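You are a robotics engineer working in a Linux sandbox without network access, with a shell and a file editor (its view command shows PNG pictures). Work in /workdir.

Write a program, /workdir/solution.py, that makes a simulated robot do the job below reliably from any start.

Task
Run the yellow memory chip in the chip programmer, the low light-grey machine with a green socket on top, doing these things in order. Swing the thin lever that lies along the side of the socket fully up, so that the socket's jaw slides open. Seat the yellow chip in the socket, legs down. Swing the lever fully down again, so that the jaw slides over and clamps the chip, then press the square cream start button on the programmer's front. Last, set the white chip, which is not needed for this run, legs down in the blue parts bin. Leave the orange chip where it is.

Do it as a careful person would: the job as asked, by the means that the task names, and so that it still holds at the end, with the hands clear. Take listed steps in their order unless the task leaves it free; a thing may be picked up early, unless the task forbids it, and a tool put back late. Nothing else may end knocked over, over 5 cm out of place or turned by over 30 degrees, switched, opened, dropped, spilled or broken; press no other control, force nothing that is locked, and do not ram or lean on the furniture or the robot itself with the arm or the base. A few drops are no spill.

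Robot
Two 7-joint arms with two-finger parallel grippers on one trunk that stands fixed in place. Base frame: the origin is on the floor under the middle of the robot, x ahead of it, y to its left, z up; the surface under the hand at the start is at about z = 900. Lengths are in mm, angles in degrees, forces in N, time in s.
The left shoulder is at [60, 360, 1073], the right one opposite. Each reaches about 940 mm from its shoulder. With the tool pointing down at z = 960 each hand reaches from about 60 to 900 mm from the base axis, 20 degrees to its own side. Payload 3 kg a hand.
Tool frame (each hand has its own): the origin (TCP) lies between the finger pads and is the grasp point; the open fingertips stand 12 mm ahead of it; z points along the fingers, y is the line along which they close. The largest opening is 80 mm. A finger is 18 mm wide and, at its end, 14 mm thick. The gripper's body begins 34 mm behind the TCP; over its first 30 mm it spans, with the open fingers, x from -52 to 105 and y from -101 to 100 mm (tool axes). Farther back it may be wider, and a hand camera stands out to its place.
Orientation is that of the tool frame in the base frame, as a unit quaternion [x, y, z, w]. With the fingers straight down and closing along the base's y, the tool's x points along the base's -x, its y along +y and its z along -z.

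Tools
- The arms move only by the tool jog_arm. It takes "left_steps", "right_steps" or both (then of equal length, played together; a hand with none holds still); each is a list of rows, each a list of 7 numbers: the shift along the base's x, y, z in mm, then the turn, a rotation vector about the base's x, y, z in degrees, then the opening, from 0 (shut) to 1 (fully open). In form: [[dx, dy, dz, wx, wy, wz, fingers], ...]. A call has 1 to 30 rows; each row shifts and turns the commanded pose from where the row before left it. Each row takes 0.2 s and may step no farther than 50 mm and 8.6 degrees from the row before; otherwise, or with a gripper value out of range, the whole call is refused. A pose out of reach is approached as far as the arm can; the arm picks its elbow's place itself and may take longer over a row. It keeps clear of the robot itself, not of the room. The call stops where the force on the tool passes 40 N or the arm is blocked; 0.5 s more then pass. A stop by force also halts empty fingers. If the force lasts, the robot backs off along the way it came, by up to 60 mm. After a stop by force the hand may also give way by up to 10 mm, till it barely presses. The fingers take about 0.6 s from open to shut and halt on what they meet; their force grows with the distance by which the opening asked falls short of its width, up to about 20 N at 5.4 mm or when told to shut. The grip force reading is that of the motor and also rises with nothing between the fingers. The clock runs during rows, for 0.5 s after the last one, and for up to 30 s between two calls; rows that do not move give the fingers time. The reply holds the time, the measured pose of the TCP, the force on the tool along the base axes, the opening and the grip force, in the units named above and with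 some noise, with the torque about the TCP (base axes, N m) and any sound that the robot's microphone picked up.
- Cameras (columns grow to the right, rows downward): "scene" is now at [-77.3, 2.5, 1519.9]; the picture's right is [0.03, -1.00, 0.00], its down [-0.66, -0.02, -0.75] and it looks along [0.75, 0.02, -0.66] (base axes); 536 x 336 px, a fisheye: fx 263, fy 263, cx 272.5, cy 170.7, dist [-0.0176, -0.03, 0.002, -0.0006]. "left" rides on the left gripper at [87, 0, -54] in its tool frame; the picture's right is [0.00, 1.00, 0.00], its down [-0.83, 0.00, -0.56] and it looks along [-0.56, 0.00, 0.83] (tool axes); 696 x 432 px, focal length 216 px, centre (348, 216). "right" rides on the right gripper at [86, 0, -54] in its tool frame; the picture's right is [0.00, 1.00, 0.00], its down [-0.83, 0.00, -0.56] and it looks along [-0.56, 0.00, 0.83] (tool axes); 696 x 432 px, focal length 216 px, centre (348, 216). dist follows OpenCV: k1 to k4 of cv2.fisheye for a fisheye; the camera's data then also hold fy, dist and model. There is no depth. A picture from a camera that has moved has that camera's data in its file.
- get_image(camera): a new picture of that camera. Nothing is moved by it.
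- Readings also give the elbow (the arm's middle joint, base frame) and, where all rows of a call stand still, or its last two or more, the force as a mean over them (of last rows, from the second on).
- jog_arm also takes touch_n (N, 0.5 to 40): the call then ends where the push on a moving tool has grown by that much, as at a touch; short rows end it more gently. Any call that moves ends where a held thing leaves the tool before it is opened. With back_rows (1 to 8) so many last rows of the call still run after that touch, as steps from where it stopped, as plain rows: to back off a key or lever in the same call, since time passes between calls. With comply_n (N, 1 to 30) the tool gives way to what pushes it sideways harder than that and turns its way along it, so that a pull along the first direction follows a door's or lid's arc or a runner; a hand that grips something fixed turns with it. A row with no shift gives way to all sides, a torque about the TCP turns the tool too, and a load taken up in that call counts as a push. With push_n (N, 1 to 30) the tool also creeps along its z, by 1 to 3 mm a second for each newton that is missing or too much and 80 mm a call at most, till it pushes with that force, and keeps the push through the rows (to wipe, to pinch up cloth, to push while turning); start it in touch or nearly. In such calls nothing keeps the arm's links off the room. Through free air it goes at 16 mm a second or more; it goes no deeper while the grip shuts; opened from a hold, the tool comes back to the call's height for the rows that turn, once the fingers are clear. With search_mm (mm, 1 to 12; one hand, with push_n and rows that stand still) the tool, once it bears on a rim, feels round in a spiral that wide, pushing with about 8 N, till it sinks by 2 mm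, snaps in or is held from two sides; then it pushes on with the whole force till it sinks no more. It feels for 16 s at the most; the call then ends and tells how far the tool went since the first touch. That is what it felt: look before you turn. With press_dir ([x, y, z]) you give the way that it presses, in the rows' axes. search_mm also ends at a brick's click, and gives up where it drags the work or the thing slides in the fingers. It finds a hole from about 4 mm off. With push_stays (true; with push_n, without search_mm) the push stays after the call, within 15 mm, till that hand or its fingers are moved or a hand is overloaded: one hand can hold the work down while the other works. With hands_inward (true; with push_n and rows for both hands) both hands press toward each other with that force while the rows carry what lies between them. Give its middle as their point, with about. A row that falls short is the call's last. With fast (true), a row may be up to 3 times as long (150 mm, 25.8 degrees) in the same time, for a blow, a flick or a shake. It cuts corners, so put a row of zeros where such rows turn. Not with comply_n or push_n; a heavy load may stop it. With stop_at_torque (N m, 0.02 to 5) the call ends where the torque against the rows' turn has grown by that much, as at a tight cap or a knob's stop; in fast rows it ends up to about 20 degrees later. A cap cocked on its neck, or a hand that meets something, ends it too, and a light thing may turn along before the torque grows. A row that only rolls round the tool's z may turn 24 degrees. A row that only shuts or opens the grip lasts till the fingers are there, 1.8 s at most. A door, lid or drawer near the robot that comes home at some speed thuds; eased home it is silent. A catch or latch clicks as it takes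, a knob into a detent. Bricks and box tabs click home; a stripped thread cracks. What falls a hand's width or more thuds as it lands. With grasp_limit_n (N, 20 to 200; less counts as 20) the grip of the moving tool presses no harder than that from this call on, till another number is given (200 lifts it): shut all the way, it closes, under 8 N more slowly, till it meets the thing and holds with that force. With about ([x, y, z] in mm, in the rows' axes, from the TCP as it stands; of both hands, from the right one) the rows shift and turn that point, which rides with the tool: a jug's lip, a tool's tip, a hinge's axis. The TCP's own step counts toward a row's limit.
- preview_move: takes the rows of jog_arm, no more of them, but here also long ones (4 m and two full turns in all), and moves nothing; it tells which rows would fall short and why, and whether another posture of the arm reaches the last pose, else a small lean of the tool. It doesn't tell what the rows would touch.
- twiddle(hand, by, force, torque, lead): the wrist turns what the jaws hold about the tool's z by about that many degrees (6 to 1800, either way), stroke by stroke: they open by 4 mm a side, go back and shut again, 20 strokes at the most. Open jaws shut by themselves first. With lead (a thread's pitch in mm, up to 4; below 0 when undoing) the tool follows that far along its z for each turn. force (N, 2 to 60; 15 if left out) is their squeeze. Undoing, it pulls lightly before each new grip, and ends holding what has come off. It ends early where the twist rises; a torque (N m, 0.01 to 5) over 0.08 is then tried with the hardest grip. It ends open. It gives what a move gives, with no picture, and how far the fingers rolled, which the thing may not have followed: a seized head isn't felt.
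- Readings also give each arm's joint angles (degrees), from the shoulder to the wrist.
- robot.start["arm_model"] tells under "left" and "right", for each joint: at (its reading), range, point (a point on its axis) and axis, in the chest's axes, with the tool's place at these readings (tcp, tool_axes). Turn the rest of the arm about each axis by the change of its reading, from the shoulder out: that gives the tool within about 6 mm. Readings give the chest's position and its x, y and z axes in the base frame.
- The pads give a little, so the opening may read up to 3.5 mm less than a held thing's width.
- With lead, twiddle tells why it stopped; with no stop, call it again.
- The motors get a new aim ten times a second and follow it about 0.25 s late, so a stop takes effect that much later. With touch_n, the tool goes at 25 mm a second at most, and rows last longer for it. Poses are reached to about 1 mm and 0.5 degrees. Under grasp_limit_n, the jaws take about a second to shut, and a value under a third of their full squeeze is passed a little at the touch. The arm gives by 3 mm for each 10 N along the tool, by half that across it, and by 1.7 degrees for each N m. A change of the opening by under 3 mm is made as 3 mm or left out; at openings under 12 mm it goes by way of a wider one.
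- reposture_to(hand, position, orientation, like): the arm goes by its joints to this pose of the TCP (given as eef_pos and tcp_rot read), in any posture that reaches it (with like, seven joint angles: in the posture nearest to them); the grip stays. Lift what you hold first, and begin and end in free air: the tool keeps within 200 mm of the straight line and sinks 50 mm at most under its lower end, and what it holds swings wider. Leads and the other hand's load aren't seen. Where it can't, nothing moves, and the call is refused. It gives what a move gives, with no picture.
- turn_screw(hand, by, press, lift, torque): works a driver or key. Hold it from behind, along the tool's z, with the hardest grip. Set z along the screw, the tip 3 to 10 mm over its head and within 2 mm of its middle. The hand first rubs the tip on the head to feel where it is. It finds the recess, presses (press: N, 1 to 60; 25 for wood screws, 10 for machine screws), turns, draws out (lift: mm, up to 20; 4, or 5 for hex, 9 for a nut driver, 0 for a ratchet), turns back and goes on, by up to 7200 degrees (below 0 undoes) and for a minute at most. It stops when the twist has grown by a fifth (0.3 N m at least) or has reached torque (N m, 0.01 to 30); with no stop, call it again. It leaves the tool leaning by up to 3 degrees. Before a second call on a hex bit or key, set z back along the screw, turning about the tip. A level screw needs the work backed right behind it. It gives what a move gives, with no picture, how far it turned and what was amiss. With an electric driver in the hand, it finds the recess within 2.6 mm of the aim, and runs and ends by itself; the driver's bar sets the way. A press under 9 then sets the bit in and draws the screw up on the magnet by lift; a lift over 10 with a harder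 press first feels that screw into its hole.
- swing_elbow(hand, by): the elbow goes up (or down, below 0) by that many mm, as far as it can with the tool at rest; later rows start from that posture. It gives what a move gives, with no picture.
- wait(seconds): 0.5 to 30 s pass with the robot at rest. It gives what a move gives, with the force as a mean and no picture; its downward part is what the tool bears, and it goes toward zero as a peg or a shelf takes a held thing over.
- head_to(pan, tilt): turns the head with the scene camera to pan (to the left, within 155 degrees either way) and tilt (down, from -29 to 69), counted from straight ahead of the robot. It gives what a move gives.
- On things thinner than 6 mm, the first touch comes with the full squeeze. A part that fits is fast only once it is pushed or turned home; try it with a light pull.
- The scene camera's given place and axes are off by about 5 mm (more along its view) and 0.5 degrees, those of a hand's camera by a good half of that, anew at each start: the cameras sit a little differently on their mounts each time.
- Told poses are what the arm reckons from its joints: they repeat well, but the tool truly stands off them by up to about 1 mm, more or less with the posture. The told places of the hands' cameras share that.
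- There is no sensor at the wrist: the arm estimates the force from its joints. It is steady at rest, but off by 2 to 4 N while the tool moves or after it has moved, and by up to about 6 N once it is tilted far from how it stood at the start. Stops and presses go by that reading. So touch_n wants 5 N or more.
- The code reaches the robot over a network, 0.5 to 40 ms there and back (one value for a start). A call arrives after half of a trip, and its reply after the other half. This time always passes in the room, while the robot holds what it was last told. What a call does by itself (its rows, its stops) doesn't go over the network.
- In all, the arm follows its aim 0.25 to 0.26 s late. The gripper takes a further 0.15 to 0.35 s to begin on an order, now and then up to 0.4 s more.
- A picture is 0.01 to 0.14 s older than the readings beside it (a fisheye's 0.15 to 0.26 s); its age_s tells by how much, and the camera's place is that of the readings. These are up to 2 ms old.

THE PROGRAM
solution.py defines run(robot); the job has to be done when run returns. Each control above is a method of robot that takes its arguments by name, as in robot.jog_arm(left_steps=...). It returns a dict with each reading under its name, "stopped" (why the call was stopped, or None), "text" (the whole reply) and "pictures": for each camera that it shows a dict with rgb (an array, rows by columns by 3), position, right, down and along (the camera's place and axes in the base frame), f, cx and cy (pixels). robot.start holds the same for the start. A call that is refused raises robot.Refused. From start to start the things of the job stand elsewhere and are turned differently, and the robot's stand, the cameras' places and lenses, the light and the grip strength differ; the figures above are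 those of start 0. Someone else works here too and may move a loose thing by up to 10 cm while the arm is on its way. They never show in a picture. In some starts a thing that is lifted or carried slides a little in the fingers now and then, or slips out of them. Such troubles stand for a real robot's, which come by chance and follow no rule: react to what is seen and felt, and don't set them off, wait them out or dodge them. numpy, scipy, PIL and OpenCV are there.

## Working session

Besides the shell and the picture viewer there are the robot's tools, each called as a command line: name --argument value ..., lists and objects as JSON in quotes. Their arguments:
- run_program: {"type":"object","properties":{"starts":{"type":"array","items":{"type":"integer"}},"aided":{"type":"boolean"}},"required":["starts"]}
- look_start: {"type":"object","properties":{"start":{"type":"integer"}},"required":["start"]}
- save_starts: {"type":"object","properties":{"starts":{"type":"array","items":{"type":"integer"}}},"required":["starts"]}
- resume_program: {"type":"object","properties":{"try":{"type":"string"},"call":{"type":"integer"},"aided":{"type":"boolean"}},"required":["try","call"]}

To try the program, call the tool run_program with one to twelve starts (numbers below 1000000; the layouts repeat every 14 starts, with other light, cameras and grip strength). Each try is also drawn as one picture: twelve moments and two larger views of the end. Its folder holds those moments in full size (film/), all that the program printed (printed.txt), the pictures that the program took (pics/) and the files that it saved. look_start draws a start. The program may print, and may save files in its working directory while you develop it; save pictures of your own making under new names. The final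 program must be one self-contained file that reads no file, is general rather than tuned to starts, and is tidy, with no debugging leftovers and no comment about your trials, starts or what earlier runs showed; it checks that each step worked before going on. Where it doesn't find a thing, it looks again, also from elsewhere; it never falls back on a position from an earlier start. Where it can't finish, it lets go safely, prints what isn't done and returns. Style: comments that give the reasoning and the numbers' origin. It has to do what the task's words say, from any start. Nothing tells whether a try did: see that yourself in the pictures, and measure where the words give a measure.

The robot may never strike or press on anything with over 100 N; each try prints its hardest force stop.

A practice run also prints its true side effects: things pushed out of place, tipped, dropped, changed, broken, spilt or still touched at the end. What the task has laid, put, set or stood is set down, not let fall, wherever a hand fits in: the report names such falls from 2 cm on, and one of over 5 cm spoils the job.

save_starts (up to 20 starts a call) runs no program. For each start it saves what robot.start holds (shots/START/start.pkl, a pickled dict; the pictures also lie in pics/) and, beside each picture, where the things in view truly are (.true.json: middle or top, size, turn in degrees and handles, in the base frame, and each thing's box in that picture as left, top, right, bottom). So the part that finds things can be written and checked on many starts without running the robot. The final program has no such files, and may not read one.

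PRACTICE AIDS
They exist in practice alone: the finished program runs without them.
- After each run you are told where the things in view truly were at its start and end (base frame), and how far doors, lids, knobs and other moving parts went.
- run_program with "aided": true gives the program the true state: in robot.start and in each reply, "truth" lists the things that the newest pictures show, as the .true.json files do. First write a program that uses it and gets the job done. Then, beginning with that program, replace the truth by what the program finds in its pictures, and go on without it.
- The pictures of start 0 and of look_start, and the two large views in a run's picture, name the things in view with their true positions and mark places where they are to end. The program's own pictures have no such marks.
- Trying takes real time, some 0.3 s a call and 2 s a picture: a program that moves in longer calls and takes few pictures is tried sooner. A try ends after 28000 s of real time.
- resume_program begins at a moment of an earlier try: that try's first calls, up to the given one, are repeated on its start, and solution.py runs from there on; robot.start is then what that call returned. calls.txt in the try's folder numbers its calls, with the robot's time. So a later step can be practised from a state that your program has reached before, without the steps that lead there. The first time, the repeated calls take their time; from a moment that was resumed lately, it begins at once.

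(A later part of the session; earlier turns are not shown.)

```bash
cd /workdir && wc -l src/*.py && cat src/p2.py
```

```text
   67 src/dbg.py
  447 src/p1.py
  729 src/p2.py
  570 src/p2_old.py
   39 src/t_drop.py
   25 src/t_fake.py
   26 src/t_near.py
    3 src/t_plan.py
 1906 total


# ---------------------------------------------------------------- the arms

class Trouble(Exception):
    """A step cannot be finished."""


class Dropped(Exception):
    """The chip has slipped out of the fingers."""


class Arm:
    """One arm, moved by whole poses. It keeps track of the pose that it was told."""

    def __init__(self, robot, side):
        self.robot, self.side, self.reply = robot, side, robot.start
        self.outward = 1 if side == "left" else -1
        self.shoulder = np.array([60.0, 360.0 * self.outward, 0.0])
        self.aim, self.opening = self.pose, min(self.width, 80.0)
        self.mount = None
        self.held = None   # the pose of the chip in the fingers, in the tool frame

    @property
    def pose(self):
        return Pose(self.reply[self.side + "_eef_pos"],
                    Rotation.from_quat(self.reply[self.side + "_tcp_rot"]).as_matrix())

    @property
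    def width(self):
        return self.reply[self.side + "_grip_width"]

    def facing(self, point):
        """The heading from the shoulder to a point; the wrist is at ease with it."""
        return bearing(point - self.shoulder)

    def wrist_angle(self, pose):
        """The last joint's angle at a pose, on the turn that its range (-209 to 119) holds."""
        heading = bearing(pose.R[:, 1]) - 90
        return wrap(self.outward * (heading - self.facing(pose.p)) + 45) - 45

    def rows(self, targets, step):
        rows, start = [], self.aim
        for end in targets:
            # The turn about the vertical goes the way that the wrist's range allows.
            spin = (self.facing(end.p) - self.facing(start.p)
                    + self.outward * (self.wrist_angle(end) - self.wrist_angle(start)))
            lean = turn_vector(end.R @ start.R.T @ turn(-spin * UP))
            count = int(max(np.linalg.norm(end.p - start.p) / step,
                            (abs(spin) + np.linalg.norm(lean)) / 8.0)) + 1
            axes = [turn(lean * t) @ turn(spin * t * UP) for t in np.linspace(0, 1, count + 1)]
            rows += [[*((end.p - start.p) / count).tolist(), *turn_vector(b @ a.T).tolist(),
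                      self.opening / 80.0] for a, b in zip(axes, axes[1:])]
            start = end
        return rows

    def move(self, *targets, step=45.0, **options):
        """Moves through the targets. False if it was stopped or fell short."""
        rows = self.rows(targets, step)
        for first in range(0, len(rows), 30):
            self.reply = self.robot.jog_arm(**{self.side + "_steps": rows[first:first + 30]},
                                            **options)
            arrived = not self.reply["stopped"] and "out of reach" not in self.reply["text"]
            # After a stop the robot's own commanded pose is where the tool stands.
            self.aim = targets[-1] if arrived and first + 30 >= len(rows) else self.pose
            self.check_load()
            if not arrived:
                return False
        return True

    def check_load(self):
        # Even on its narrowest side a chip keeps the fingers 6 mm apart.
        if self.held and (self.width < 5 or "left the tool" in (self.reply["stopped"] or "")):
            self.held = None
            raise Dropped

    def go(self, *targets, step=45.0):
        """A move through free air, which has to arrive."""
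        if not self.move(*targets, step=step):
            # A second try begins from the pose that the robot fell back to.
            self.raise_elbow()
            if not self.move(targets[-1], step=step):
                raise Trouble("the arm did not reach its pose")

    def raise_elbow(self):
        """Near the trunk the elbow swings aside; left there, it costs reach later on."""
        elbow = turn(-self.facing(self.pose.p) * UP) @ (self.reply[self.side + "_elbow"] - self.shoulder)
        if abs(elbow[1]) > 60:
            self.reply = self.robot.swing_elbow(hand=self.side, by=200)
            self.check_load()

    def feel(self, *targets, force=5.0, step=1.0):
        """A slow move that ends at a touch. True if it touched."""
        return not self.move(*targets, step=step, touch_n=force)

    def led(self, target):
        """The aim that brings the tool to a near target: friction leaves it up to 2.5 mm behind."""
        return target.shifted(self.aim.p - self.pose.p)

    def strain(self, pose):
        """0 where the arm has room to spare at a pose, 1 or more where it has none."""
        # The folded elbow stops the wrist, 210 mm behind the tool, 258 mm from the shoulder.
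        wrist = np.linalg.norm((pose.at([0, 0, -210]) - self.shoulder)[:2])
        return max(0, (300 - wrist) / 42, (abs(self.wrist_angle(pose) + 45) - 115) / 30)

    def can_reach(self, pose):
        """Whether the arm gets down to a pose, and 15 mm farther out."""
        farther = pose.shifted(15 * turn(self.facing(pose.p) * UP)[:, 0])
        rows = self.rows([pose.shifted(80 * UP), pose, farther], 150.0)
        # The preview takes 30 rows, but long ones, so short ones are joined.
        joined = []
        for part in np.array_split(np.array(rows), min(len(rows), 30)):
            axes = np.eye(3)
            for row in part:
                axes = turn(row[3:6]) @ axes
            joined.append([*part[:, :3].sum(0).tolist(), *turn_vector(axes).tolist(), rows[0][6]])
        try:
            preview = self.robot.preview_move(**{self.side + "_steps": joined})
        except self.robot.Refused:
            return False
        return "fall short" not in preview["text"]

    def grip(self, opening):
        self.opening, self.held = opening, None
        self.move(self.aim)

    def rise_to(self, z):
        if self.aim.p[2] < z - 1:
            self.go(self.aim.lifted_to(z))

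    def view(self, picture):
        if self.mount is None and self.width > 75:
            self.mount = true_mount(View(picture, self.pose, self.width))
        return View(picture, self.pose, self.width, self.mount or MOUNT)

    def look(self):
        # The arm settles for a moment after a move, and the picture lags the readings.
        self.reply = self.robot.wait(seconds=0.5)
        self.check_load()
        return self.view(self.robot.get_image(camera=self.side)["pictures"][self.side])


# ---------------------------------------------------------------- the job

# Heights of the tool. The fingertips are 12 mm lower, the hand's body 34 mm higher.
HIGH = TABLE + 230.0      # the fingertips pass over every machine
CARRY = TABLE + 110.0     # a held chip passes over the bin, the hand's body over the machines
LID = RIM - 5.0
# Obstacles as boxes: the programmer's case in the socket frame, the walls in the bin's.
CASE, CASE_HALF = Pose([12, 0, -37]), np.array([89, 90, 32])
BIN_WALLS = [(Pose([*(side * (BIN_HALF - 1) * axis), -30]), [*np.where(axis, 1, BIN_HALF), 30])
             for axis in np.eye(2) for side in (-1, 1)]
FINGERTIP = 12.0
# How far the fingers reach down a chip's sides. A deep bite keeps a chip that slides a
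# little: it ends 1.5 mm over the floor, or for the socket, whose rim stops the fingers,
# where the legs still get 3.3 mm into the pocket.
FULL_BITE, SOCKET_BITE = 7.8, 6.0
SPARE_OPENING = 12.0

# Pitch, roll and twist of the hand on a chip. A pitch brings a far or near chip into reach,
# a roll lifts one end of the hand's body over an obstacle, and a twist turns it away from
# one. Beyond these pitches the camera or the body meets the bench.
LEANS = box((-40, -32, -24, -16, -8, -4, 0, 4, 8, 16, 24), (-8, -5, -3, 0, 3, 5, 8), range(-24, 25, 6))
UPRIGHT = [(0, 0, 0)]


def span_of(chip, tool):
    """The chip's extent along the line on which the fingers close."""
    return np.abs(chip.R[:, :2].T @ tool.R[:, 1]) @ CHIP[:2]


def grasp_of(chip, heading, bite, pitch=0, roll=0):
    """The tool's pose on a chip; at heading 0 or 180 it closes across the chip's width."""
    tool = chip @ fingers_down(np.zeros(3), heading, pitch, roll)
    # It is the lowest corner of the open fingers, 18 by 15 mm each, that goes bite deep.
    outside = (span_of(chip, tool) + SPARE_OPENING) / 2 + 15
    corners = chip.local(tool.at(box((-9, 9), (-outside, outside), [0])))
    return tool.shifted(-(bite + corners[:, 2].min()) * chip.R[:, 2]) @ Pose([0, 0, -FINGERTIP])


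def hand_points(opening):
    """Points on the hand's underside, in the tool frame."""
    gap = opening / 2
    return np.vstack([box((-12, 12), np.linspace(-101, 101, 41), [-34]),     # body
                      box((-14, 14), (-101, 101), (-44, -54, -64)),
                      box((-52, -41, -30), (-18, 0, 18), [-44]),             # block behind it
                      box((75, 85, 95, 105), (-18, 0, 18), [-47]),           # camera
                      box((-9, 9), (-gap - 14, gap + 14), (6, -7)),          # fingers
                      box((-10, 10), (-gap - 21, gap + 21), [-20])])


def gap_to_box(points, pose, half):
    """The distance of the nearest point from a box; below 0 inside it."""
    over = np.abs(pose.local(points)) - half
    return (np.linalg.norm(np.maximum(over, 0), axis=1) + np.minimum(over.max(1), 0)).min()


def is_bare(view, point, chip):
    """Whether the bench within 45 mm of a point looks like that around the chip."""
    bench = view.colour(chip.lifted_to(TABLE), (-35, -30, 30, 35), np.arange(-30, 31, 5))
    points = point + box(*[np.arange(-45, 46, 3)] * 2, [0])
    points = points[np.linalg.norm((points - chip.p)[:, :2], axis=1) > 32][None]
    ratio = view.sample(view.rgb, points)[0] / bench
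    # Shadows darken all colours alike.
    alike = (np.ptp(ratio, axis=1) < 0.2) & (abs(ratio.mean(1) - 1) < 0.35)
    return np.mean(alike & (view.sample(view.clear, points)[0] > 0)) > 0.98


class Job:
    def __init__(self, robot):
        self.left, self.arm = Arm(robot, "left"), Arm(robot, "right")
        self.overviews = [arm.view(robot.start["pictures"][arm.side])
                          for arm in (self.left, self.arm)]
        self.socket = self.bin = None
        self.bench = None    # a picture and a chip's pose in it, which show what bare bench is
        self.blocked = []    # grasps that the arm did not get down to
        self.to_do = []

    # ------------------------------------------------------------ getting about

    def travel(self, target):
        """Takes the hand to a pose: over the machines, unless it is close by."""
        arm = self.arm

        def high(pose):
            """The pose lifted, and drawn in to the 700 mm that the arm reaches up there."""
            out = (pose.p - arm.shoulder) * [1, 1, 0]
            inward = out * min(0, 700 / np.linalg.norm(out) - 1)
            return pose.shifted(inward).lifted_to(max(HIGH, pose.p[2]))

        if np.linalg.norm((target.p - arm.aim.p)[:2]) < 130:
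            z = max(arm.aim.p[2], target.p[2])
            stops = [arm.aim.lifted_to(min(z, CARRY + 30))] if arm.aim.p[2] < min(z, CARRY) else []
            stops += [target.lifted_to(CARRY + 30)] if target.p[2] < CARRY < z else []
        else:
            stops = [high(arm.aim), high(target)]
        for stop in stops:
            if min(np.linalg.norm(stop.p - other.p) for other in (arm.aim, target)) > 2:
                arm.go(stop)
                arm.raise_elbow()
        arm.go(target)

    def look_from(self, point, z, heading=None):
        """A picture of a point from the nearest pose over it that the arm reaches, or None."""
        arm = self.arm
        facing = arm.facing(point)
        radius = np.linalg.norm((point - arm.shoulder)[:2])
        if not 150 < radius < 900:
            return None
        # The camera sees 400 mm ahead of the tool from these heights, but only 110 behind.
        radius = np.clip(radius, 300, 700 if z >= HIGH else 760)
        self.travel(fingers_down(arm.shoulder + radius * turn(facing * UP)[:, 0],
                                 facing if heading is None else heading).lifted_to(z))
        view = arm.look()
        self.bin = find_bin(view) or self.bin
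        return view

    def overview(self, point):
        view = self.look_from(point, HIGH)
        if view:
            self.overviews.append(view)
        return view

    def candidates(self, spot, hint):
        """Places to look at: the hint, what earlier pictures show, then a sweep of the bench."""
        if hint is not None:
            yield hint
        seen = [sighting for view in self.overviews[-6:] for sighting in spot(view)]
        for sighting in sorted(seen, key=lambda sighting: -sighting.score)[:4]:
            yield sighting.pose.p
        for radius, heading in ((300, 0), (300, 50), (560, 35), (560, 0), (560, -35), (300, -50)):
            yield self.arm.shoulder + radius * turn(heading * UP)[:, 0]

    def find(self, spot, measure, hint=None):
        """Spots a thing from over the machines and measures it; None if it is nowhere."""
        visited = []
        for point in self.candidates(spot, hint):
            if any(np.linalg.norm((point - other)[:2]) < 40 for other in visited):
                continue
            visited.append(point)
            # The hand only comes down to what a fresh picture from above confirms.
            view = self.overview(point)
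            for sighting in spot(view)[:2] if view else []:
                if np.linalg.norm((sighting.pose.p - view.tool.p)[:2]) > 220:
                    view = self.overview(sighting.pose.p)
                    near = [other for other in (spot(view) if view else [])
                            if np.linalg.norm(other.pose.p - sighting.pose.p) < 120]
                    if not near:
                        continue
                    sighting = near[0]
                exact = measure(sighting.pose)
                if exact is not None:
                    return exact
        return None

    # ------------------------------------------------------------ the programmer

    def find_socket(self):
        def measure(rough):
            view = self.look_from(rough.p, RIM + 85, rough.yaw)
            return view and measure_socket(view)

        self.socket = self.find(spot_sockets, measure, self.socket and self.socket.p)
        if self.socket is None:
            raise Trouble("the socket was not found")

    def look_at_socket(self, pose):
        """Measures the socket anew from a pose in its frame: the programmer stands loose."""
        for _ in range(3):
            wanted = self.socket @ pose
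            self.travel(wanted)
            view = self.arm.look()
            socket = measure_socket(view, self.socket)
            if socket is None:
                self.find_socket()
                continue
            self.socket = socket
            if np.linalg.norm((socket @ pose).p - wanted.p) < 12:
                return view
        raise Trouble("the socket could not be measured")
< truncated lines 331-427 >
...(self, point):
        return self.bin is not None and np.all(np.abs(self.bin.local(point)[:2]) < BIN_HALF - 5)

    def clearance(self, tool, opening):
        """The hand's distance at this pose from the bin's walls and the programmer."""
        points = tool.at(hand_points(opening))
        gaps = [gap_to_box(points, self.socket @ CASE, CASE_HALF)]
        for wall, half in BIN_WALLS if self.bin else []:
            gaps.append(gap_to_box(points, self.bin @ wall, half))
        return min(gaps)

    def measure_chip(self, view, colour, rough):
        if rough.p[2] > LID:
            return measure_chip(view, colour, LID, askew=True)
        return measure_chip(view, colour, BIN_FLOOR if self.in_bin(rough.p) else TABLE)

    def find_chip(self, colour, hint):
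        def spot(view):
            seen = spot_chips(view, colour, TABLE)
            if np.linalg.norm(view.tool.p - self.socket.p) < 400:
                seen += [sighting for sighting in spot_chips(view, colour, LID)
                         if gap_to_box([sighting.pose.p], self.socket @ CASE, CASE_HALF) < 12]
            return sorted(seen, key=lambda sighting: -sighting.score)

        def measure(rough):
            view = self.look_from(rough.p, rough.p[2] + 130)
            return view and self.measure_chip(view, colour, rough)

        self.arm.opening = 80.0
        chip = self.find(spot, measure, hint)
        if chip is None:
            raise Trouble(f"the {colour} chip was not found")
        if chip.p[2] < BIN_RIM and not self.in_bin(chip.p):
            self.bench = self.overviews[-1], chip
        return chip

    def grasp_for(self, chip, headings, bite, leans=LEANS):
        """The plainest free and reachable tool pose on the chip at one of the headings, or None."""
        arm, options = self.arm, []
        for (pitch, roll, twist), heading in product(leans, headings):
            # Only a grip across the width turns the chip square to the fingers.
            if twist and heading % 180:
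                continue
            tool = grasp_of(chip, heading + twist, bite, pitch, roll)
            span, strain = span_of(chip, tool), arm.strain(tool)
            # The higher pad of a leaning hand comes less far down the chip's side.
            pads = chip.local(tool.at(box((-5, 5), (-span / 2, span / 2), [FINGERTIP])))
            depth = -pads[:, 2].reshape(2, 2).min(0).max()
            tried = any(np.linalg.norm(tool.p - other.p) < 15
                        and np.linalg.norm(turn_vector(tool.R @ other.R.T)) < 6
                        for other in self.blocked)
            if depth > 2.5 and strain < 1 and not tried:
                room = min(self.clearance(tool, span + SPARE_OPENING), 8)
                if room > 2:
                    cost = 0.3 * abs(pitch) + abs(twist) - 5 * depth - 4 * room + 40 * strain
                    options.append((cost, tool))
        options.sort(key=lambda option: option[0])
        return next((tool for _, tool in options[:80] if arm.can_reach(tool)), None)

    def take(self, colour, chip, grasp):
        """Grips the chip and lifts it. False if that failed."""
        arm = self.arm
        arm.opening = 80.0
        above = max(grasp.p[2] + 50, BIN_RIM + 20)
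        self.travel(grasp.lifted_to(above))
        # A last look, in case someone has moved it or the bin.
        view = arm.look()
        self.bin = find_bin(view) or self.bin
        now = self.measure_chip(view, colour, chip)
        if now is None or np.linalg.norm(now.p - chip.p) > 5 or abs(wrap(now.yaw - chip.yaw)) > 6:
            return False
        grasp = now @ chip.inverse() @ grasp
        arm.opening = span_of(now, grasp) + SPARE_OPENING
        arm.go(grasp.lifted_to(above))
        if not arm.feel(grasp.shifted(8 * UP), step=5.0, force=8.0):
            arm.feel(arm.led(grasp), step=2.0, force=8.0)
        if arm.pose.p[2] < grasp.p[2] + 3:
            opening = arm.opening
            arm.grip(0.0)
            # The fingers turn the chip square to them and draw it to their middle.
            now = now @ level(np.zeros(3), (bearing(now.R.T @ grasp.R[:, 1]) + 45) % 90 - 45)
            # The pads give, so the opening may read up to 3.5 mm under the width.
            if -5 < arm.width - span_of(now, grasp) < 4:
                held = arm.pose.inverse() @ now
                arm.held = held.shifted([0, -held.p[1], 0])
                arm.go(arm.aim.lifted_to(max(CARRY, above + 10)), step=20.0)
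                arm.raise_elbow()
                return True
            arm.grip(opening)
        else:
            self.blocked.append(grasp)
        arm.rise_to(max(CARRY, above))
        return False

    def set_down(self, chip):
        """Lowers the held chip to a pose, by touch, and lets go. False if it met something."""
        arm = self.arm
        tool = chip @ arm.held.inverse()
        arm.go(tool.lifted_to(max(arm.aim.p[2], CARRY)), step=30.0)
        if not arm.feel(tool.shifted(9 * UP), step=5.0, force=8.0):
            arm.feel(tool.shifted(-3 * UP))
        # A chip that has slid in the fingers touches down that much sooner.
        if arm.pose.p[2] < tool.p[2] + 9:
            arm.grip(arm.width + SPARE_OPENING)
        arm.rise_to(CARRY)
        return arm.held is None

    def free_places(self, held):
        """Poses on bare bench where a chip held so can be set down and then gripped upright."""
        arm, (view, chip) = self.arm, self.bench
        shifts = sorted(box(*[np.arange(-280, 281, 20)] * 2, [0]), key=np.linalg.norm)
        for point in chip.lifted_to(TABLE).p + shifts:
            if (320 < np.linalg.norm((point - arm.shoulder)[:2]) < 700
                    and not self.in_bin(point) and is_bare(view, point, chip)):
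                for spin in sorted(range(-150, 181, 30), key=abs):
                    place = level(point + CHIP[2] * UP, chip.yaw + spin)
                    tools = place @ held.inverse(), grasp_of(place, 180, SOCKET_BITE)
                    if all(self.clearance(tool, 50) > 20 and arm.strain(tool) == 0
                           for tool in tools) and all(map(arm.can_reach, tools)):
                        yield place
                        break

    def put_aside(self):
        """Sets the held chip down on bare bench."""
        tried = []
        for place in self.free_places(self.arm.held) if self.bench else []:
            if all(np.linalg.norm(place.p - other) > 70 for other in tried):
                tried.append(place.p)
                if self.set_down(place):
                    return
                if len(tried) == 3:
                    break
        raise Trouble("there is no free place to set the chip down")

    # ------------------------------------------------------------ the yellow chip

    def measure_held(self, view):
        """Where the yellow chip sits in the fingers now, as it may have slid; or None."""
        fits = [fit_chip(view, "yellow", view.tool @ self.arm.held.shifted([slid, 0, 0]),
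                         [6, 0.5, 1.0, 2, 8, 1.5], 6) for slid in (0, -4, 4, -8, 8)]
        chip, shares = max(fits, key=lambda fit: fit[1].mean())
        return view.tool.inverse() @ chip if shares.mean() > 0.7 else None

    def insert(self):
        """Puts the held chip into the pocket and lets go. False if it is still in the hand."""
        arm = self.arm

        def tool_at(gap, height, tilt):
            """The chip's left end this far from the left wall and over the rim, and dipped."""
            # The lid says NOTCH RIGHT.
            end = Pose([0, POCKET_HALF[1] - gap, height], turn([-tilt, 0, 0]) @ turn(-90 * UP))
            return self.socket @ end @ Pose([CHIP[0] / 2, 0, CHIP[2]]) @ arm.held.inverse()

        # From 50 mm up the chip hides nothing of the socket. The hand turns while it is
        # still in front of the machines.
        over = self.socket.inverse() @ tool_at(0.8, 48, 0)
        if np.linalg.norm((arm.aim.p - self.socket.p)[:2]) > 130:
            arm.go((self.socket @ over.shifted([-220, 0, 0])).lifted_to(CARRY), step=30.0)
            arm.raise_elbow()
            arm.go(self.socket @ over, step=30.0)
        held = self.measure_held(self.look_at_socket(over))
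        if held is None:
            return False
        arm.held = held
        # The pocket is only 1.6 mm longer than the chip. So one end dips in well short of
        # its wall and slides up to it, and then the other end comes down.
        arm.go(tool_at(3, 7, 8))
        if not any(arm.feel(arm.led(tool_at(3, height, 8))) for height in (1.5, -2.5)):
            arm.move(arm.led(tool_at(-0.2, -2.5, 8)), step=1.0)
            arm.move(*[arm.led(tool_at(0.2, -2.5, tilt)) for tilt in (6, 4, 2, 0)], step=1.0)
            arm.feel(arm.aim.shifted(-POCKET_DEPTH * UP))
            legs = (arm.pose @ held).at(-CHIP[2] * UP)
            if self.socket.local(legs)[2] < -1.5:
                arm.grip(CHIP[1] + 10)
        arm.rise_to(RIM + 68)
        return arm.held is None

    def is_seated(self):
        """Whether the yellow chip stands on the pocket's floor, with its notch to the right."""
        self.arm.opening = 80.0
        view = self.look_at_socket(fingers_down([0, 0, 68], 90))
        seated = self.socket @ level([0, 0, CHIP[2] - POCKET_DEPTH], -90)
        chip, shares = fit_chip(view, "yellow", seated, [2, 2, 1.5, 3, 6, 3], 6)
        # Legs that rest on the rim lift a corner by the pocket's whole depth.
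        corners = seated.local(chip.at(box((-18, 18), (-7, 7), [0])))
        return shares.mean() > 0.7 and corners[:, 2].max() < 0.6 * POCKET_DEPTH

    def seat_yellow(self):
        arm, hint = self.arm, None
        for _ in range(10):
            chip = self.find_chip("yellow", hint)
            if np.linalg.norm(chip.p - self.socket.p) < 10 and self.is_seated():
                return
            try:
                # With the notch toward the camera, the camera ends up over the lever and
                # not beside the tall machine on the other side.
                grasp = self.grasp_for(chip, [180], SOCKET_BITE, UPRIGHT)
                if grasp:
                    if self.take("yellow", chip, grasp) and (self.insert() or self.insert()):
                        if self.is_seated():
                            return
                else:
                    # Any other grip serves to move it to where that one is possible.
                    grasp = self.grasp_for(chip, (0, 90, 180, 270), FULL_BITE)
                    if grasp is None:
                        raise Trouble("the yellow chip lies where the hand cannot grip it")
                    self.take("yellow", chip, grasp)
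                if arm.held:
                    self.put_aside()
            except Dropped:
                print("The yellow chip slipped out of the fingers.")
            hint = arm.pose.p
        raise Trouble("the yellow chip did not go into the socket")

    # ------------------------------------------------------------ the white chip

    def find_bin(self):
        def spot(view):
            return [Sighting(1.0, pose) for pose in [find_bin(view)] if pose]

        self.bin = self.find(spot, lambda pose: pose, self.bin and self.bin.p)
        if self.bin is None:
            raise Trouble("the bin was not found")

    def place_in_bin(self):
        """The held chip's pose on the bin's floor that leaves the hand the most room."""
        arm = self.arm

        def merit(chip):
            tool = chip @ arm.held.inverse()
            room = min(self.clearance(tool, arm.width + SPARE_OPENING), 10)
            detour = abs(arm.wrist_angle(tool) - arm.wrist_angle(arm.aim))
            return room - 10 * arm.strain(tool) - 0.01 * detour

        # The hand is longer than the bin: upright, it fits in only along a diagonal.
        depth = BIN_FLOOR + CHIP[2] - BIN_RIM
        return max((self.bin @ level([x, 0, depth], yaw)
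                    for x in (0, -25, 25) for yaw in range(0, 360, 3)), key=merit)

    def lower_into_bin(self):
        arm = self.arm
        for _ in range(4):
            tool = self.place_in_bin() @ arm.held.inverse()
            arm.go(tool.lifted_to(CARRY + 30), step=30.0)
            # The hand comes down only after it has seen that the bin is still under it.
            seen = find_bin(arm.look())
            if seen is None:
                self.find_bin()
                continue
            moved, self.bin = np.linalg.norm(seen.p - self.bin.p), seen
            if moved < 25 and self.set_down(self.place_in_bin()):
                return
        raise Trouble("the hand did not get down into the bin")

    def bin_white(self):
        arm, hint, set_down = self.arm, None, False
        self.find_bin()
        for _ in range(8):
            chip = self.find_chip("white", hint)
            if set_down and self.in_bin(chip.p):
                return
            grasp, set_down = self.grasp_for(chip, (0, 90, 180, 270), FULL_BITE), False
            if grasp is None and self.in_bin(chip.p):
                print("The white chip stands where it fell, in the bin; the hand does not fit there.")
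                return
            if grasp is None:
                raise Trouble("the white chip lies where the hand cannot grip it")
            try:
                if self.take("white", chip, grasp):
                    self.lower_into_bin()
                    set_down = True
            except Dropped:
                print("The white chip slipped out of the fingers.")
            hint = arm.pose.p
        raise Trouble("the white chip did not get into the bin")

    # ------------------------------------------------------------ the whole

    def get_ready(self):
        # The left hand is not needed, and may stand over the right one's work.
        self.left.go(fingers_down(self.left.shoulder + [480, -20, HIGH + 70]))
        for view in self.overviews:
            self.bin = find_bin(view) or self.bin
        self.find_socket()

    def run(self):
        steps = [("swing the lever up", lambda: self.set_lever(up=True)),
                 ("seat the yellow chip", self.seat_yellow),
                 ("swing the lever down", lambda: self.set_lever(up=False)),
                 ("press the start button", self.press_button),
                 ("set the white chip in the bin", self.bin_white)]
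        self.to_do = [name for name, _ in steps]
        self.get_ready()
        for name, step in steps:
            step()
            self.to_do.remove(name)

    def clear_hands(self):
        if self.arm.held:
            self.arm.rise_to(CARRY)
            self.put_aside()
        self.arm.move(self.arm.aim.lifted_to(max(HIGH, self.arm.aim.p[2])))


def run(robot):
    job = Job(robot)
    for part in (job.run, job.clear_hands):
        try:
            part()
        except (Trouble, Dropped, robot.Refused) as trouble:
            print("Trouble:", trouble)
    if job.to_do:
        print("Not done:", "; ".join(job.to_do))
```

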